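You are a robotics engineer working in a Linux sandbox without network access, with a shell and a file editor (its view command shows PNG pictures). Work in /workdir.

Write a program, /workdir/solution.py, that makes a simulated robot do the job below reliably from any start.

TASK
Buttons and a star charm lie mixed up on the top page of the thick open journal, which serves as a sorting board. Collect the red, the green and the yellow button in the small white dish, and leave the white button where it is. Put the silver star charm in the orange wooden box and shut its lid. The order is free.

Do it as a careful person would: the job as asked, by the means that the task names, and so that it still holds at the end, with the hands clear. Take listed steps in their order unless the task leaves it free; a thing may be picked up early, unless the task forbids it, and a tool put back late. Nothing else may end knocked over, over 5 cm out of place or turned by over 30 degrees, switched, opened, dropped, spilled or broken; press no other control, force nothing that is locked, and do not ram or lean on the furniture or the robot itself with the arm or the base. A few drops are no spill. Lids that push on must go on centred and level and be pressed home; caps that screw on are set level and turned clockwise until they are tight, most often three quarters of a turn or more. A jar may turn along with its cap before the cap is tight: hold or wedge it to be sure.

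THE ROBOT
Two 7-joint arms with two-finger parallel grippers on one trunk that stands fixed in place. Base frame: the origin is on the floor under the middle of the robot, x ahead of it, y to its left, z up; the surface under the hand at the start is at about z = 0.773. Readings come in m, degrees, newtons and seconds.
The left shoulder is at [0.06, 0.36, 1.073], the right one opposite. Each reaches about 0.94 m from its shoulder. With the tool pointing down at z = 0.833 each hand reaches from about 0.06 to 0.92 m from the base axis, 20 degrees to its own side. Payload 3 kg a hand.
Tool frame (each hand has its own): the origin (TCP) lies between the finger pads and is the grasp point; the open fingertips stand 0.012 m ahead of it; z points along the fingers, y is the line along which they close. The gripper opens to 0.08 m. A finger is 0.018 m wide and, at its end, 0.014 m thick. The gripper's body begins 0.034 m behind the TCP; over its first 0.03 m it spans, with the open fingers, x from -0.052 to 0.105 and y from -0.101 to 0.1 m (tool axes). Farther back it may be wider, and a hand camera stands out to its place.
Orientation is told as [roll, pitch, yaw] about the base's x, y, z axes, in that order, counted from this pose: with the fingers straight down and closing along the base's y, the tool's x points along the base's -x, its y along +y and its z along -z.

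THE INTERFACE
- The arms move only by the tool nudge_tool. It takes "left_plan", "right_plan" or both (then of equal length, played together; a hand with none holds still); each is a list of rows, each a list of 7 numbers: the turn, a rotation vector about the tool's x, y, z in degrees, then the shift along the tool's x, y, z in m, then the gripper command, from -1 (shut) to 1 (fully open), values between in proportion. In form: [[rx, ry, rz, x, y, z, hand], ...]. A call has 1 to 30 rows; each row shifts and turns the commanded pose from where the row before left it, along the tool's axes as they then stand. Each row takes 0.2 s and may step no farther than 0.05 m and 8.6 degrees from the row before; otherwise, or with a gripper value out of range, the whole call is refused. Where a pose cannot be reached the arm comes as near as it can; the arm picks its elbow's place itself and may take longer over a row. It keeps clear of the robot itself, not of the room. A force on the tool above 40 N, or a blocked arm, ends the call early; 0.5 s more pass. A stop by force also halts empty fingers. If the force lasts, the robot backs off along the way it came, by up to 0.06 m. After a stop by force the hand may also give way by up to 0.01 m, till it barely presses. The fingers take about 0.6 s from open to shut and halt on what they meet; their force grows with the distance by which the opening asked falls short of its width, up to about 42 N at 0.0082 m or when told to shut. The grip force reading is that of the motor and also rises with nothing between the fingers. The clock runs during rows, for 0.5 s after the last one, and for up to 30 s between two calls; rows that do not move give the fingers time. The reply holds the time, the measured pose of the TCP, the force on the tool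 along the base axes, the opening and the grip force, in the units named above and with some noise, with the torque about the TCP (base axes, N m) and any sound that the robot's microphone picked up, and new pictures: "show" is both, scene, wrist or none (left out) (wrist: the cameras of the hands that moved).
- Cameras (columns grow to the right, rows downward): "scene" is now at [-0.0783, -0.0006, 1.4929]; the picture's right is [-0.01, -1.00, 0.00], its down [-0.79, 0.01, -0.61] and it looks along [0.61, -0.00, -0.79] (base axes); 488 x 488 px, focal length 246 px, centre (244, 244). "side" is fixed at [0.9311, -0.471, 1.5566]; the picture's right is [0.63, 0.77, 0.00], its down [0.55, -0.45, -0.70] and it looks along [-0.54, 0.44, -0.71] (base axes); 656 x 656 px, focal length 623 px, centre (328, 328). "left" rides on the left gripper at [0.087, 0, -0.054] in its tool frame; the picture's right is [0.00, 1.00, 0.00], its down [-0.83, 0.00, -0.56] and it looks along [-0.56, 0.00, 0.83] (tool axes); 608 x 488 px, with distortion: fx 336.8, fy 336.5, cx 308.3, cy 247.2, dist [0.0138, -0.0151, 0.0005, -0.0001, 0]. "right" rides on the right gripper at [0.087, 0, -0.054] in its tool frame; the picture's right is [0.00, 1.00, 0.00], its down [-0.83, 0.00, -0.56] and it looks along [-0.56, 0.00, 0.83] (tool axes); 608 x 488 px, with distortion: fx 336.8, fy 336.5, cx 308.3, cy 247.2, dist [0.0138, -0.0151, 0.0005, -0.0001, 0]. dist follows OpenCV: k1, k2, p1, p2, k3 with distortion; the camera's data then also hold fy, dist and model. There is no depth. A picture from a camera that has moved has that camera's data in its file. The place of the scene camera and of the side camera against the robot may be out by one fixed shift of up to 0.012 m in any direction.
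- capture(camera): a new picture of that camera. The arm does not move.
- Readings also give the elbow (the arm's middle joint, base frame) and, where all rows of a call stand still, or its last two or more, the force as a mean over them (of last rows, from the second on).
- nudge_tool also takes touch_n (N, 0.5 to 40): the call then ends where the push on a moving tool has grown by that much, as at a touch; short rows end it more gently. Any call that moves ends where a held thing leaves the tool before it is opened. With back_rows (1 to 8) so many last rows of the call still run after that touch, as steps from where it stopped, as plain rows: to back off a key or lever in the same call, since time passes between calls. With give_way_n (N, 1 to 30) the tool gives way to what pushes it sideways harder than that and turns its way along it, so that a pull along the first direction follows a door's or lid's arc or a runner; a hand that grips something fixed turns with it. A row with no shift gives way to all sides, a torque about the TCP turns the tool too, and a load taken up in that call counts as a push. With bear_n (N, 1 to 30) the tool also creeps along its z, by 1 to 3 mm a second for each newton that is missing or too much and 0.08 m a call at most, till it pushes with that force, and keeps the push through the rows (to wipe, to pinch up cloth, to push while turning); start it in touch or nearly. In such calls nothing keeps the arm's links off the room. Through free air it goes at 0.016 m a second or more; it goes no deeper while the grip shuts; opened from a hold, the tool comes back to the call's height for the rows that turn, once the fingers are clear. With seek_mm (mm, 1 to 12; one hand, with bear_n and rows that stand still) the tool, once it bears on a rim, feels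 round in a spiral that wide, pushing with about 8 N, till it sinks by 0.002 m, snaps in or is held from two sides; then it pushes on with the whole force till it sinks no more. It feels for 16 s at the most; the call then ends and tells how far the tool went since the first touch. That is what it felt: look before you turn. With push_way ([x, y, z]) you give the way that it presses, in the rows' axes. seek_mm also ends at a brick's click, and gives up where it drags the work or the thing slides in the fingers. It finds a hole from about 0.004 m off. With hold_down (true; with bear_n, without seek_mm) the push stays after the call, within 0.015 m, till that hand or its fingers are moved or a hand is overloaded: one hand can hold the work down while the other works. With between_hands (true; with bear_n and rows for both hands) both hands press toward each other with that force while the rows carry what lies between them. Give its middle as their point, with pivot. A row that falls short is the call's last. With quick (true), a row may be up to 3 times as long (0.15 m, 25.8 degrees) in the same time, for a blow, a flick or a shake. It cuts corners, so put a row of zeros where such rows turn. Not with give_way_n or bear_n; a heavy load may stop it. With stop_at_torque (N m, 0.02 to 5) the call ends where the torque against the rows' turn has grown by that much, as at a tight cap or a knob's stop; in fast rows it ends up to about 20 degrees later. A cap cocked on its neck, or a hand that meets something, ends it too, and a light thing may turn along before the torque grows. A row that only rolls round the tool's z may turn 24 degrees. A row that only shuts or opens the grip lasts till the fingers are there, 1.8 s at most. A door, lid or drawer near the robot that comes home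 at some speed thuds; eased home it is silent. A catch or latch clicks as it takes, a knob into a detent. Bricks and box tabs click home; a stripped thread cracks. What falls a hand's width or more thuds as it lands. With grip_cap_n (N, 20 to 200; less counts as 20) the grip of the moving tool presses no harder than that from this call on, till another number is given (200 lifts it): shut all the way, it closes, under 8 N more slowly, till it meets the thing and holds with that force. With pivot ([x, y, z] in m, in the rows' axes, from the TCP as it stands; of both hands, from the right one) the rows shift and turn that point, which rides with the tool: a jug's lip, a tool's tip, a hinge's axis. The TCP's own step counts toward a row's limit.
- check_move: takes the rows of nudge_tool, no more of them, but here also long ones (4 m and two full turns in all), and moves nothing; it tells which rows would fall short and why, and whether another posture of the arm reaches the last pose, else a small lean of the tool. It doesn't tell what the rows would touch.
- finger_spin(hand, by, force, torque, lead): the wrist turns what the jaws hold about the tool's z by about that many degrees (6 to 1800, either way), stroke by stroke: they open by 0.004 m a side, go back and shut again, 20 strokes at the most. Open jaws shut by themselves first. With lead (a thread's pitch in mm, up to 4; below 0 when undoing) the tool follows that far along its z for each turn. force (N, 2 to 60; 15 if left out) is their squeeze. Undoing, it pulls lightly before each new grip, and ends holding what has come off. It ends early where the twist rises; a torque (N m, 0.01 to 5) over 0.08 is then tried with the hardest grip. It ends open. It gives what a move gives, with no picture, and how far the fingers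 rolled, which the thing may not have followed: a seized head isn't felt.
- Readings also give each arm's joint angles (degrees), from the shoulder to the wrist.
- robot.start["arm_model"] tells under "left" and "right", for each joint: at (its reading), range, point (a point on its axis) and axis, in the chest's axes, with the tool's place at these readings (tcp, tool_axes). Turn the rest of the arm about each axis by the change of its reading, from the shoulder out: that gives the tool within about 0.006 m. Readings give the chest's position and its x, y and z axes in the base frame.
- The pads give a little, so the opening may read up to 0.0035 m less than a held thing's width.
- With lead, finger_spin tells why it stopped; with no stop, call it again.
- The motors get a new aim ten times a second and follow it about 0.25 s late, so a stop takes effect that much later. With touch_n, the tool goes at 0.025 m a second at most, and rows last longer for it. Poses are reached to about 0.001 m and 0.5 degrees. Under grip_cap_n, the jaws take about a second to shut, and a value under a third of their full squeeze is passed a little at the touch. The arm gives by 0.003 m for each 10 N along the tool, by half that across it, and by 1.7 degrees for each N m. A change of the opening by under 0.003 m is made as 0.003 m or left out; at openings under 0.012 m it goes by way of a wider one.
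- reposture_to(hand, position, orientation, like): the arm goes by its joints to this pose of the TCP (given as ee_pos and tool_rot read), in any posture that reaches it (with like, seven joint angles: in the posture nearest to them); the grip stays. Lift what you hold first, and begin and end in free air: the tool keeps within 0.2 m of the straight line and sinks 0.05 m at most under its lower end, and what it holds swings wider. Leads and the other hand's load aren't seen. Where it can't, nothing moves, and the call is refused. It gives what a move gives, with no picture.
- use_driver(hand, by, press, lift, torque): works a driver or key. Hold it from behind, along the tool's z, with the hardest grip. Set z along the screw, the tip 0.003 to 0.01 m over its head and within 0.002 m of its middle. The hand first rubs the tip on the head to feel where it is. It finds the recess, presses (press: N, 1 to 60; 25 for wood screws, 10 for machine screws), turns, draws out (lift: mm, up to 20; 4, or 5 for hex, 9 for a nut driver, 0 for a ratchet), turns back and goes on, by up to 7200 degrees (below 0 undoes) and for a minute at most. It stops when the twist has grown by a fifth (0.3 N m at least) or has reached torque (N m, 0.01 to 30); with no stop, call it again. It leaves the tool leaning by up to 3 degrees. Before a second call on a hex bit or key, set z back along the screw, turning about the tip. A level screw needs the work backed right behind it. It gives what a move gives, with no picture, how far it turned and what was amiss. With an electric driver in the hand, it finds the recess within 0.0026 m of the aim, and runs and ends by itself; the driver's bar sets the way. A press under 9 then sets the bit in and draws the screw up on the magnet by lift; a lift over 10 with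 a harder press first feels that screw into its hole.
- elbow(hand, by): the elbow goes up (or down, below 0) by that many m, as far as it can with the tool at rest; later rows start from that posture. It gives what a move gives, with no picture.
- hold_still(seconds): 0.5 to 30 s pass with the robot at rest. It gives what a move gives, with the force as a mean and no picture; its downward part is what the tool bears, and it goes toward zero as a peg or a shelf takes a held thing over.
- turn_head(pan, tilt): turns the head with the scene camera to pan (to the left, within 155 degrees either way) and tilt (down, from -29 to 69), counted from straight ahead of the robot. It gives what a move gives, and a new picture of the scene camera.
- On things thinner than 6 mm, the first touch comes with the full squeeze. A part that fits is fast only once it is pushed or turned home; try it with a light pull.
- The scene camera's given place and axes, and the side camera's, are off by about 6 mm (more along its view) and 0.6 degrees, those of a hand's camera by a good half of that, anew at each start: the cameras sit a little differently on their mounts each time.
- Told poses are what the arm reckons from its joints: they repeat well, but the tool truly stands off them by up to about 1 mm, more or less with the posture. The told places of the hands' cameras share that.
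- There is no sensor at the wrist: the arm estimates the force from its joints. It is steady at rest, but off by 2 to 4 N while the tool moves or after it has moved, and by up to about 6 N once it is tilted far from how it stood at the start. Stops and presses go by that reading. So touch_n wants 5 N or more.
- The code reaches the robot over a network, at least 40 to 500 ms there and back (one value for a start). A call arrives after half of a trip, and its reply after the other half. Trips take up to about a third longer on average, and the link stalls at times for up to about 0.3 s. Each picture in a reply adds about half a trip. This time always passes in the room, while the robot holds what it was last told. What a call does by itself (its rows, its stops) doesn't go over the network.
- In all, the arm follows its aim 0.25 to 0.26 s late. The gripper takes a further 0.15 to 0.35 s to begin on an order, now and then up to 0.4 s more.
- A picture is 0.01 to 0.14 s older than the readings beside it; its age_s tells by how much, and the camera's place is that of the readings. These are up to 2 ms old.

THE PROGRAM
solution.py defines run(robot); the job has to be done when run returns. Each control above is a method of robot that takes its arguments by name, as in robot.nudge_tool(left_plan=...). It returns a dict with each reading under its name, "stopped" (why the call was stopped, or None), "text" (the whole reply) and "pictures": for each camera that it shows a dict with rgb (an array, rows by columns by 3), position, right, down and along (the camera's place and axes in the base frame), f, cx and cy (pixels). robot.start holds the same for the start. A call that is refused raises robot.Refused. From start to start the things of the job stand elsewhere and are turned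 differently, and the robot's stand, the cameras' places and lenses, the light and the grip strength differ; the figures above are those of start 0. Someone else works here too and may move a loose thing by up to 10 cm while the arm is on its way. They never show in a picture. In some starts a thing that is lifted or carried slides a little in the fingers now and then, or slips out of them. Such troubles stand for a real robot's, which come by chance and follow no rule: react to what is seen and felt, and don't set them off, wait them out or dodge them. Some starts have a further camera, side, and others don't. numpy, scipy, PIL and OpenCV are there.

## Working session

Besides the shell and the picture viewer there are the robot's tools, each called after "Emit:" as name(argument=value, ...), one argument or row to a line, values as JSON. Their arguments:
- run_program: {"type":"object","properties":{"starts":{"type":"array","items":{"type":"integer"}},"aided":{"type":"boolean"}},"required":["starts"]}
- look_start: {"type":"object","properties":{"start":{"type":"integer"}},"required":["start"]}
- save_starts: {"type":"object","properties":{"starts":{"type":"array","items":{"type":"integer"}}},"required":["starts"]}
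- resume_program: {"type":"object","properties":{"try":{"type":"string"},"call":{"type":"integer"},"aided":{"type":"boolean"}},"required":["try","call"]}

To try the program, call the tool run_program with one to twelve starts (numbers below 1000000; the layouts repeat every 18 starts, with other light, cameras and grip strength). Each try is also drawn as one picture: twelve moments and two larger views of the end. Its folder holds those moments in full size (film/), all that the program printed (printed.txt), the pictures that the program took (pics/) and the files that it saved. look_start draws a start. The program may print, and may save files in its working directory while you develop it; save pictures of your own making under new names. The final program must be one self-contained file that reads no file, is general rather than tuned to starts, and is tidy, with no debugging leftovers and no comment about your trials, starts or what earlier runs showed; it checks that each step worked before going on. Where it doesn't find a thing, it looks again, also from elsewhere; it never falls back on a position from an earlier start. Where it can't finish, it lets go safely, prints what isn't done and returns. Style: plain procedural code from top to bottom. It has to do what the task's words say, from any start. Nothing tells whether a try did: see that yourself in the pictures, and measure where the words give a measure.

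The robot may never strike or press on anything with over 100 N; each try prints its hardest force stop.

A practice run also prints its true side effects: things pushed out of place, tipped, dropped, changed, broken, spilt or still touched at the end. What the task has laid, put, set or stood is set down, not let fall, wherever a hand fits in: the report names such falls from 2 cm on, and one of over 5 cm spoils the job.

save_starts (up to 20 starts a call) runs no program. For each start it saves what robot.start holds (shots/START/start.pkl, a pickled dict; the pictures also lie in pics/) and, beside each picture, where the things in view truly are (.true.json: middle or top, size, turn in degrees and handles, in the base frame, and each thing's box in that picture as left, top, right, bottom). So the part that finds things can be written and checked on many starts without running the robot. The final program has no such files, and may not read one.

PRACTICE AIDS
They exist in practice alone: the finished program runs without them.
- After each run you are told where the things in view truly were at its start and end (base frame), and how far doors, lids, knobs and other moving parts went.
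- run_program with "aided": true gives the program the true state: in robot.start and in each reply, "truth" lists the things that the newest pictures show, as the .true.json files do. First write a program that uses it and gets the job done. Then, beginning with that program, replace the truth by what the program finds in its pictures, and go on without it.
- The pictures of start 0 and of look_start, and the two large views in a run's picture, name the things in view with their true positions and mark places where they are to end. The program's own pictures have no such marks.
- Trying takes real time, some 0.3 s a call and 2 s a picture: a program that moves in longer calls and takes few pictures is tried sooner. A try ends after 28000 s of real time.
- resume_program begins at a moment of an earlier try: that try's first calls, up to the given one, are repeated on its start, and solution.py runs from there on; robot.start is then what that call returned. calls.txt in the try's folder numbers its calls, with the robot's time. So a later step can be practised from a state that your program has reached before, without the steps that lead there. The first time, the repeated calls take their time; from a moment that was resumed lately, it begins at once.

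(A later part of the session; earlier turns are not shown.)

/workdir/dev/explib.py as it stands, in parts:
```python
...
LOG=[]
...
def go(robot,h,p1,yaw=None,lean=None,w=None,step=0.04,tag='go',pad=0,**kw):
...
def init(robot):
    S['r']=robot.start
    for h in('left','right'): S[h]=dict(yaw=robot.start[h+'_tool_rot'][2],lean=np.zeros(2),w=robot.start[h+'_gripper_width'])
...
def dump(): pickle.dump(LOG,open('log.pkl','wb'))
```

```bash
cd /workdir; ls runs/002_start0 runs/002_start0/pics | head -20; grep -v "joints allow" runs/002_start0/printed.txt | cut -c1-190 | head -90
```

```text
runs/002_start0:
calls.txt
film
film.png
log.pkl
pics
printed.txt
solution.py

runs/002_start0/pics:
000_left.json
000_left.png
000_right.json
000_right.png
000_scene.json
000_scene.png
000_side.json
000_side.png
001_right.json
001_right.png
<class 'list'> ['Refused', 'start']
  aim [ 0.5  -0.15  1.1 ] 0 [-15.   0.]
survey t 1.2 p [0.4998, -0.1499, 1.1001] rot [0.2, 14.8, -0.1] F [1.7, 0.9, -0.6] w 0.0799 0.1 stop None
  aim [ 0.667 -0.024  0.942] 0 [0. 0.]
high t 3.2 p [0.6659, -0.0243, 0.9411] rot [-0.3, 0.5, 0.0] F [-0.4, -0.2, 2.3] w 0.0799 0.1 stop None
  aim [ 0.667 -0.024  0.862] 0 [0. 0.]
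hover t 4.7 p [0.6676, -0.0238, 0.8614] rot [0.1, -0.2, 0.1] F [0.8, 1.1, 0.9] w 0.0401 0.0 stop None
  aim [ 0.667 -0.024  0.842] 0 [0. 0.]
low t 5.5 p [0.6669, -0.0238, 0.8426] rot [0.1, -0.2, 0.0] F [-0.2, 1.0, 0.3] w 0.0401 0.1 stop None
  aim [ 0.667 -0.024  0.828] 0 [0. 0.]
touch t 7.6 p [0.667, -0.0241, 0.834] rot [0.0, 0.0, 0.0] F [-1.2, 2.2, 0.4] w 0.0401 0.3 stop stopped in row 7 (right hand): the force on the tool changed by as much as was asked; the comma
still t 8.7 p [0.6671, -0.0241, 0.834] rot [0.0, -0.1, 0.0] F [-1.3, 2.4, 0.2] w 0.0401 0.0 stop None
  aim [ 0.667  -0.024   0.8345] 0 [0. 0.]
up t 9.4 p [0.667, -0.024, 0.8341] rot [0.0, 0.4, 0.0] F [-0.9, 1.2, -0.5] w 0.0401 0.1 stop None
grip t 10.7 p [0.667, -0.0239, 0.834] rot [0.0, 0.4, 0.0] F [-0.9, 1.4, -0.8] w 0.0201 42.2 stop None
  aim [ 0.667 -0.024  0.882] 0 [0. 0.]
lift t 11.9 p [0.6668, -0.0236, 0.882] rot [0.0, 0.0, 0.0] F [-0.7, 0.4, -1.5] w 0.0201 41.9 stop None
  aim [ 0.473 -0.308  0.88 ] 0 [0. 0.]
overdish t 14.3 p [0.4736, -0.3084, 0.881] rot [0.0, -0.1, 0.0] F [0.9, -0.2, 0.8] w 0.0201 42.4 stop None
  aim [ 0.473 -0.308  0.795] 0 [0. 0.]
indish t 15.5 p [0.4727, -0.3083, 0.7945] rot [0.0, -0.1, 0.0] F [-0.6, -1.1, 2.0] w 0.0201 42.0 stop None
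  aim [ 0.473 -0.308  0.77 ] 0 [0. 0.]
touch t 18.5 p [0.4731, -0.3083, 0.7758] rot [0.0, -0.1, 0.0] F [-0.4, 2.4, 2.6] w 0.0201 42.3 stop stopped in row 12 (right hand): the force on the tool changed by as much as was asked; the
  aim [ 0.4731 -0.3083  0.7778] 0 [0. 0.]
up t 19.2 p [0.4722, -0.3084, 0.7781] rot [0.0, -0.1, 0.0] F [-0.2, 1.3, 1.0] w 0.0201 42.2 stop None
grip t 20.6 p [0.4722, -0.3083, 0.7781] rot [0.0, -0.1, 0.0] F [-0.2, 1.5, 1.1] w 0.0299 0.1 stop None
  aim [ 0.473 -0.308  0.86 ] 0 [0. 0.]
overdish t 21.8 p [0.4739, -0.308, 0.8603] rot [0.0, 0.3, 0.0] F [1.9, 0.1, -0.5] w 0.0299 0.0 stop None
  aim [ 0.45 -0.35  1.  ] 0 [0. 0.]
away t 23.2 p [0.4498, -0.3495, 0.9991] rot [0.1, -0.2, 0.0] F [0.0, 0.6, -1.8] w 0.0299 0.0 stop None
  aim [0.67  0.038 0.942] 0 [0. 0.]
high t 25.6 p [0.67, 0.0379, 0.9418] rot [0.0, 0.0, 0.0] F [-1.4, 1.9, 2.1] w 0.0799 0.1 stop None
  aim [0.67  0.038 0.862] 0 [0. 0.]
hover t 26.7 p [0.6698, 0.0381, 0.8625] rot [0.0, 0.0, 0.0] F [-0.6, 0.0, 0.8] w 0.0401 0.0 stop None
  aim [0.67  0.038 0.842] 0 [0. 0.]
low t 27.5 p [0.6699, 0.0383, 0.8417] rot [0.0, 0.0, 0.1] F [-0.3, 0.3, 1.3] w 0.0401 0.1 stop None
  aim [0.67  0.038 0.828] 0 [0. 0.]
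touch t 29.0 p [0.6702, 0.0381, 0.8359] rot [0.0, 0.0, 0.0] F [-1.1, -0.5, 2.7] w 0.0401 0.1 stop stopped in row 5 (left hand): the force on the tool changed by as much as was asked; the com
  aim [0.67   0.038  0.8345] 0 [0. 0.]
up t 29.8 p [0.6702, 0.0381, 0.8358] rot [0.0, 0.0, 0.1] F [-1.5, -0.5, 4.2] w 0.0401 0.0 stop None
grip t 31.0 p [0.6704, 0.0384, 0.8357] rot [0.1, 0.0, 0.1] F [-1.0, 0.6, 3.7] w 0.0197 42.0 stop None
  aim [0.67  0.038 0.922] 0 [0. 0.]
lift t 32.6 p [0.6692, 0.0375, 0.9212] rot [0.0, 0.0, 0.1] F [-1.3, 1.0, 0.8] w 0.0197 41.9 stop None
  aim [0.483 0.262 0.96 ] -79 [0. 0.]
overbox t 35.6 p [0.4834, 0.263, 0.9587] rot [0.3, -0.1, -79.5] F [-0.2, 0.6, 0.8] w 0.0197 41.6 stop None
  aim [0.4803 0.2757 0.88  ] -79 [0. 0.]
overbox2 t 36.7 p [0.48, 0.2749, 0.8809] rot [-0.1, 0.0, -78.9] F [-0.3, -0.4, 1.5] w 0.0197 42.1 stop None
  aim [0.4803 0.2757 0.782 ] -79 [0. 0.]
inbox t 41.3 p [0.4795, 0.2765, 0.7814] rot [-0.2, 0.0, -78.8] F [-0.8, 0.8, 1.4] w 0.0197 42.2 stop None
grip t 42.4 p [0.4795, 0.2764, 0.7814] rot [-0.2, 0.0, -78.9] F [-0.8, 0.8, 1.2] w 0.0299 0.1 stop None
  aim [0.4803 0.2757 0.89  ] -79 [0. 0.]
overbox3 t 43.6 p [0.4799, 0.2758, 0.8896] rot [0.0, -0.1, -78.9] F [0.7, 1.0, 1.9] w 0.0299 0.0 stop None
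  aim [0.4981 0.1845 0.8965] -79 [0. 0.]
behind t 44.8 p [0.4983, 0.1846, 0.897] rot [0.0, 0.0, -78.8] F [-0.8, 3.1, 2.2] w 0.0 32.5 stop None
  aim [0.4981 0.1845 0.8465] -79 [0. 0.]
behind t 45.8 p [0.498, 0.1844, 0.846] rot [-0.1, 0.0, -79.4] F [-0.3, -1.1, 3.1] w 0.0 32.4 stop None
  aim [0.4961 0.1947 0.8528] -79 [0. 0.]
arc110 t 46.9 p [0.4965, 0.1945, 0.8534] rot [-0.1, 0.0, -78.9] F [1.2, -0.2, -1.2] w 0.0 32.3 stop None
[('wooden trinket box', [0.483, 0.262, 0.774], None, -169.0), ('trinket box lid', [0.492, 0.215, 0.822], 105.9, None)]
  aim [0.4943 0.2041 0.8563] -79 [0. 0.]
arc100 t 48.1 p [0.4938, 0.2045, 0.8559] rot [-0.1, 0.0, -78.9] F [1.0, -0.4, 0.2] w 0.0 32.3 stop None
[('wooden trinket box', [0.483, 0.262, 0.774], None, -169.0), ('trinket box lid', [0.491, 0.22, 0.823], 97.4, None)]
  aim [0.4923 0.2139 0.858 ] -79 [0. 0.]
arc90 t 49.1 p [0.4925, 0.2143, 0.8584] rot [0.4, -0.2, -78.9] F [0.3, -1.6, 0.4] w 0.0 32.9 stop None
[('wooden trinket box', [0.483, 0.262, 0.774], None, -169.0), ('trinket box lid', [0.49, 0.225, 0.824], 89.3, None)]
  aim [0.4904 0.2239 0.858 ] -79 [0. 0.]
arc80 t 50.2 p [0.4909, 0.2233, 0.8579] rot [0.0, 0.5, -78.9] F [0.2, 0.2, 1.0] w 0.0 32.2 stop None
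[('wooden trinket box', [0.483, 0.262, 0.774], None, -169.0), ('trinket box lid', [0.489, 0.231, 0.824], 80.1, None)]
  aim [0.4885 0.2337 0.8562] -79 [0. 0.]
arc70 t 51.4 p [0.4884, 0.2337, 0.8566] rot [-0.1, -0.1, -79.4] F [0.7, -0.2, 1.5] w 0.0 32.7 stop None
[('wooden trinket box', [0.483, 0.262, 0.774], None, -169.0), ('trinket box lid', [0.488, 0.237, 0.823], 69.5, None)]
  aim [0.4858 0.2474 0.8504] -79 [0. 0.]
arc55 t 52.8 p [0.4852, 0.2476, 0.8496] rot [-0.1, 0.0, -78.9] F [2.0, 0.7, 1.9] w 0.0 32.6 stop None
[('wooden trinket box', [0.483, 0.262, 0.774], None, -169.0), ('trinket box lid', [0.483, 0.262, 0.791], -0.0, None)]
  aim [0.4835 0.2593 0.8411] -79 [0. 0.]
arc40 t 54.0 p [0.4843, 0.2587, 0.8413] rot [-0.1, 0.0, -78.9] F [-0.5, -0.7, 2.2] w 0.0 32.5 stop None
[('wooden trinket box', [0.483, 0.262, 0.774], None, -169.0), ('trinket box lid', [0.483, 0.262, 0.791], -0.0, None)]
  aim [0.4818 0.2683 0.829 ] -79 [0. 0.]
arc25 t 55.4 p [0.4809, 0.269, 0.8286] rot [0.3, -0.1, -78.9] F [-0.3, -0.5, 3.0] w 0.0 32.3 stop None
[('wooden trinket box', [0.483, 0.262, 0.774], None, -169.0), ('trinket box lid', [0.483, 0.262, 0.791], -0.0, None)]
  aim [0.4807 0.274  0.815 ] -79 [0. 0.]
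arc10 t 56.6 p [0.4814, 0.2737, 0.8156] rot [-0.2, 0.0, -78.9] F [-0.5, -0.6, 2.3] w 0.0 32.0 stop None
[('wooden trinket box', [0.483, 0.262, 0.774], None, -169.0), ('trinket box lid', [0.483, 0.262, 0.791], -0.0, None)]
  aim [0.4803 0.2759 0.802 ] -79 [0. 0.]
press t 58.6 p [0.4808, 0.2755, 0.8061] rot [-0.1, 0.0, -79.4] F [0.4, 0.5, 2.2] w 0.0 32.4 stop stopped in row 7 (left hand): the force on the tool changed by as much as was asked; the comm
  aim [0.483 0.262 0.91 ] -79 [0. 0.]
end t 59.9 p [0.4826, 0.2615, 0.9103] rot [0.4, -0.2, -78.9] F [-1.3, 0.7, -0.5] w 0.0 32.0 stop None
```

```bash
cd /workdir; cat > dev/mont.py <<'E'
import cv2,sys,numpy as np
def mont(ims,cols,scale=1.0,out='/workdir/pics/m.png',labels=None):
    ims=[cv2.resize(i,None,fx=scale,fy=scale,interpolation=cv2.INTER_AREA if scale<1 else cv2.INTER_CUBIC) for i in ims]
    H=max(i.shape[0] for i in ims);W=max(i.shape[1] for i in ims)
    n=-(-len(ims)//cols); M=np.zeros((H*n,W*cols,3),np.uint8)
    for k,i in enumerate(ims):
        if i.ndim==2: i=cv2.cvtColor(i,cv2.COLOR_GRAY2BGR)
        i=i.copy()
        if labels: cv2.putText(i,str(labels[k]),(3,13),0,0.45,(255,0,255),1)
        M[k//cols*H:k//cols*H+i.shape[0],k%cols*W:k%cols*W+i.shape[1]]=i
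    cv2.imwrite(out,M)
if __name__=='__main__':
    fs=sys.argv[3:]
    mont([cv2.imread(f) for f in fs],int(sys.argv[1]),float(sys.argv[2]),labels=[f.split('/')[-1][:-4] for f in fs])
E
python3 dev/mont.py 4 0.62 $(ls runs/002_start0/pics/*_right.png runs/002_start0/pics/*_left.png | grep -v 000_)
```

```text
(no output)
```

View /workdir/pics/m.png

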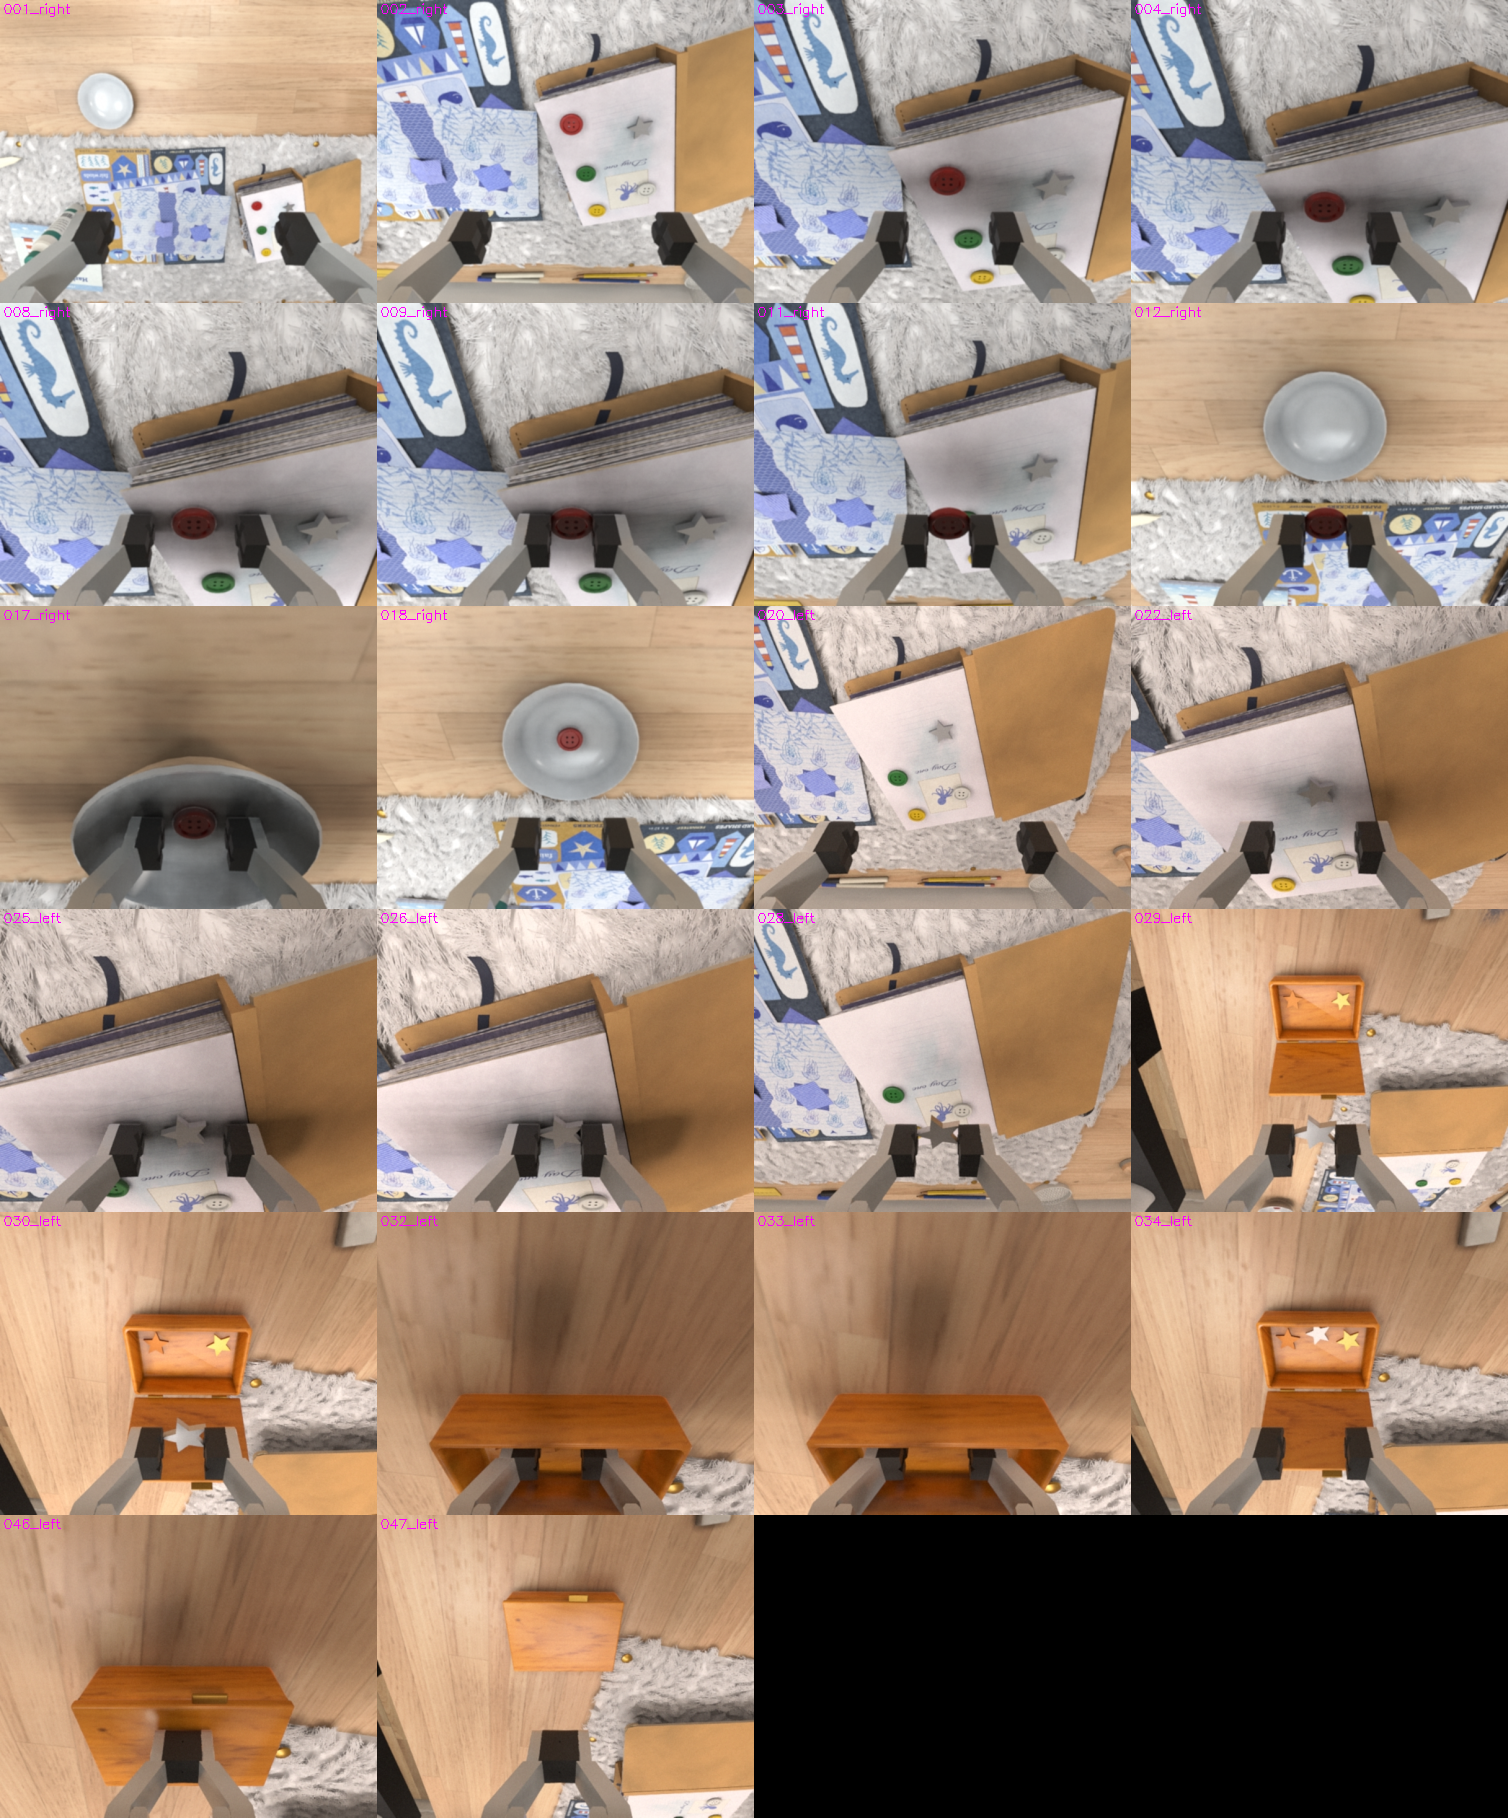

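```bash
cd /workdir; python3 - <<'E'
import cv2,numpy as np,sys
sys.path.insert(0,'dev')
from mont import mont
def crop(f,x0,y0,w,h,k=6):
    i=cv2.imread(f)[y0:y0+h,x0:x0+w]
    i=(255*(i/255.)**0.55).astype(np.uint8)
    i=cv2.resize(i,None,fx=k,fy=k,interpolation=cv2.INTER_CUBIC)
    for x in range(-(-x0//10)*10,x0+w,10):
        X=int((x-x0+.5)*k); cv2.line(i,(X,0),(X,8),(0,0,255),1); cv2.putText(i,str(x),(X-12,20),0,0.4,(0,0,255))
    for y in range(-(-y0//10)*10,y0+h,10):
        Y=int((y-y0+.5)*k); cv2.line(i,(0,Y),(8,Y),(0,0,255),1); cv2.putText(i,str(y),(10,Y+4),0,0.4,(0,0,255))
    return i
P='runs/002_start0/pics/'
mont([crop(P+'001_right.png',85,330,115,110),crop(P+'001_right.png',425,330,115,110),crop(P+'018_right.png',180,330,115,110),crop(P+'018_right.png',330,330,115,110)],2)
E
```

```text
(no output)
```

View /workdir/pics/m.png

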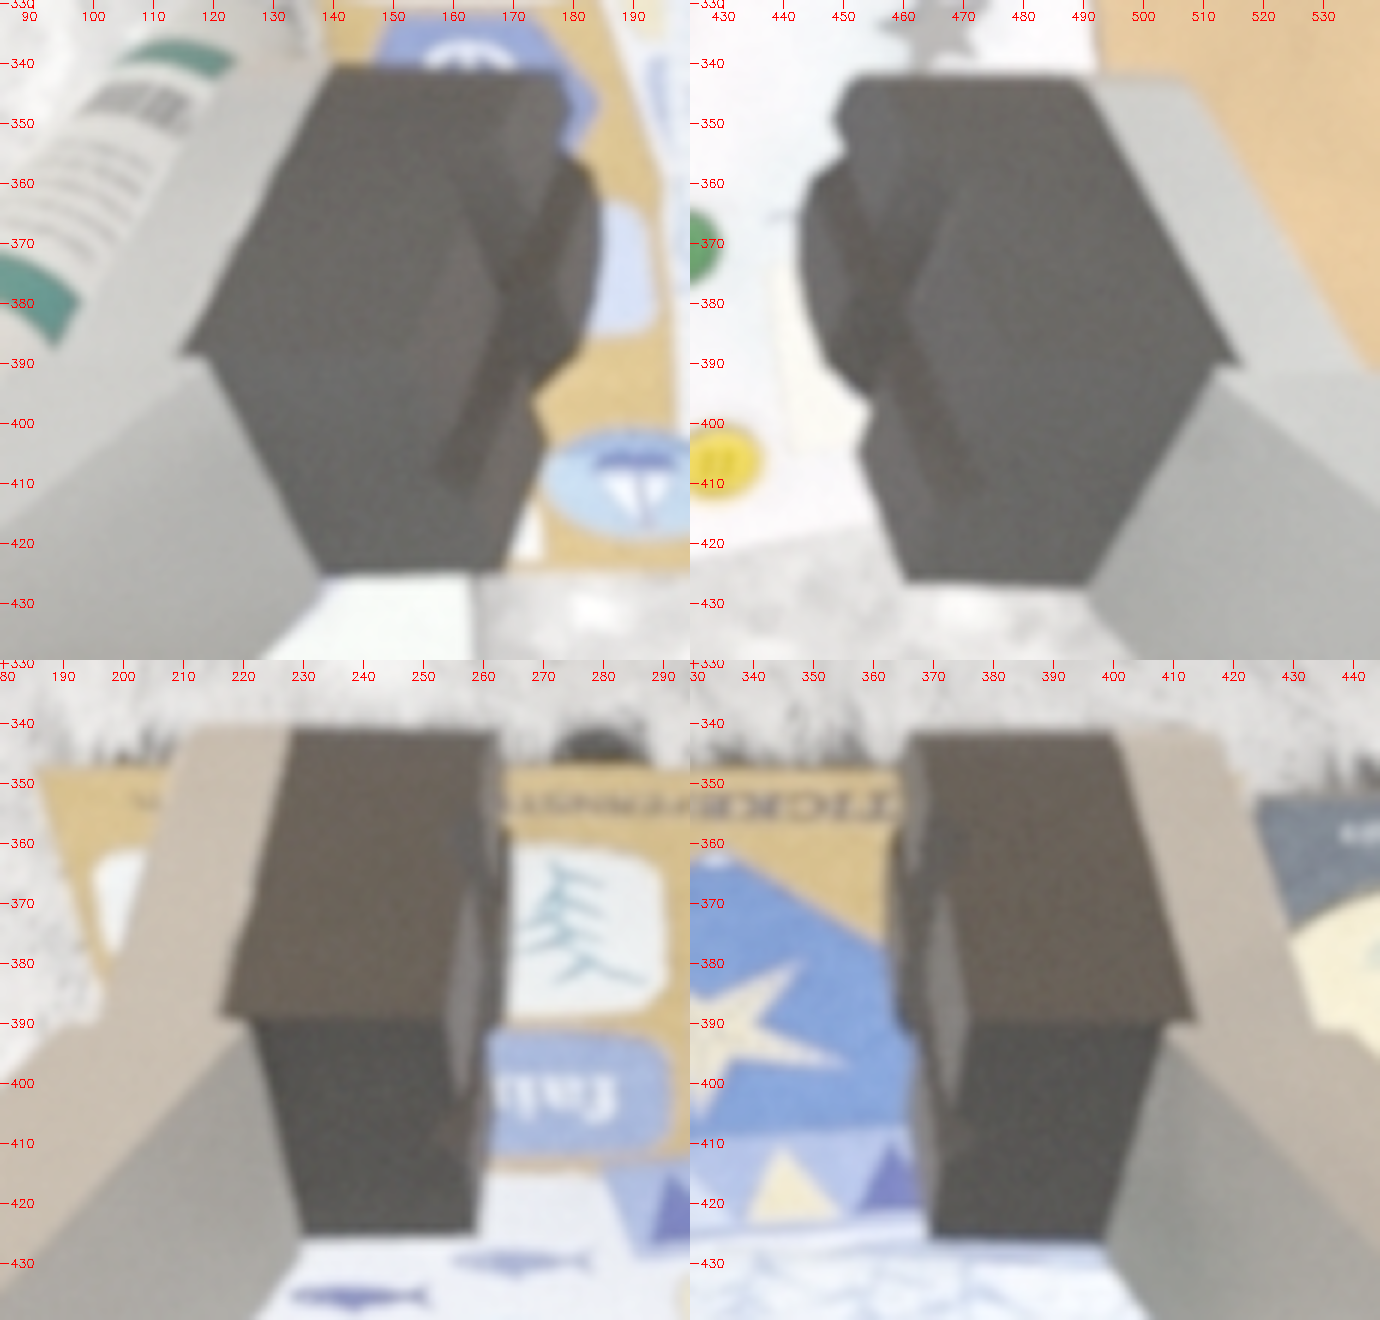

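```bash
cd /workdir; cat > dev/e2.py <<'E'
SH={'left':np.array([0.06,0.36,1.073]),'right':np.array([0.06,-0.36,1.073])}
def az(h,p): d=p-SH[h]; return math.degrees(math.atan2(d[1],d[0]))
def leanfor(h,p):
    d=p-SH[h]; r=math.hypot(d[0],d[1])
    for a in range(0,35):
        t=math.radians(a)
        if math.hypot(r-0.088*math.cos(t)-0.207*math.sin(t), d[2]+0.207*math.cos(t)-0.088*math.sin(t))<0.703: break
    return a*d[:2]/r
def run(robot):
    init(robot)
    tr=robot.start['truth']
    LOG.append(('start',dict(robot.start)))
    go(robot,'right',[0.42,-0.22,1.12],0,(-18,0),tag='survey',show='wrist',pad=1)
    r=go(robot,'left',[0.42,0.22,1.12],0,(-18,0),tag='survey',show='both',pad=1)
    tr=tr+r['truth']+LOG[-2][1]['truth']
    g=lambda n:[t for t in tr if t['name']==n]
    bs=sorted({tuple(t['centre']) for t in g('button')})
    red=np.array(bs[0])-[0,0,0.002]; yel=np.array(bs[-1])-[0,0,0.002]
    star=np.array([t['centre'] for t in g('star charm') if t['centre'][2]>0.8][0])-[0,0,0.002]
    dish=np.array(g('trinket dish')[0]['centre']); box=g('wooden trinket box')[0]; c=np.array(box['centre'])
    go(robot,'left',[0.35,0.50,1.08],0,(0,0),tag='park')
    h='right'
    go(robot,h,red+[0,0,0.11],0,(0,0),tag='red_high',show='wrist',pad=1)
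    go(robot,h,red+[0,0,0.04],0,(0,0),w=0.04,tag='red_hover',show='wrist',pad=3)
    go(robot,h,red+[0,0,0.11],0,(0,0),tag='up')
    go(robot,h,red+[0,0,0.11],az(h,yel)+180,(0,0),tag='flip_high',show='wrist',pad=1)
    p=yel+[0,0,0.04]
    go(robot,h,p+[0,0,0.05],None,leanfor(h,p),tag='yel_high',show='wrist',pad=1)
    go(robot,h,p,None,leanfor(h,p),tag='yel_hover',show='wrist',pad=1)
    go(robot,h,red+[0,0,0.11],None,(0,0),tag='up')
    go(robot,h,dish+[0,0,0.16],az(h,dish)+120,(0,0),w=0.022,tag='dish_high',show='wrist',pad=1)
    go(robot,h,dish+[0,0,0.09],az(h,dish)+60,(0,0),tag='dish_hover',show='wrist',pad=1)
    go(robot,h,dish+[0,0,0.25],0,(0,0),tag='up')
    go(robot,h,[0.35,-0.50,1.08],0,(0,0),tag='park')
    h='left'
    go(robot,h,star+[0,0,0.11],-36,(0,0),tag='star_high',show='wrist',pad=1)
    go(robot,h,star+[0,0,0.06],-72,(0,0),w=0.036,tag='star_mid',show='wrist',pad=3)
    go(robot,h,star+[0,0,0.035],-72,(0,0),tag='star_hover',show='wrist',pad=1)
    go(robot,h,star+[0,0,0.13],-72,(0,0),tag='up')
    a=az(h,c); y=(box['yaw']+90-a+225)%360-225; y=min(max(y,-200),110)+a
    go(robot,h,c+[0,0,0.19],y,(0,0),w=0.022,tag='box_high',show='wrist',pad=1)
    go(robot,h,c+[0,0,0.125],y,(0,0),tag='box_hover',show='wrist',pad=1)
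    print(robot.check_move(left_plan=[[0,0,0,0,0,-0.05,1],[0,0,0,0.9,0,0,1]]))
    print(robot.check_move(left_plan=[[0,0,0,0,0,-0.05,1]]))
    LOG.append(('truth',dict(red=red,yel=yel,star=star,dish=dish,box=box,buttons=bs)))
    dump()
E
cat dev/explib.py dev/e2.py > solution.py
```

```text
(no output)
```

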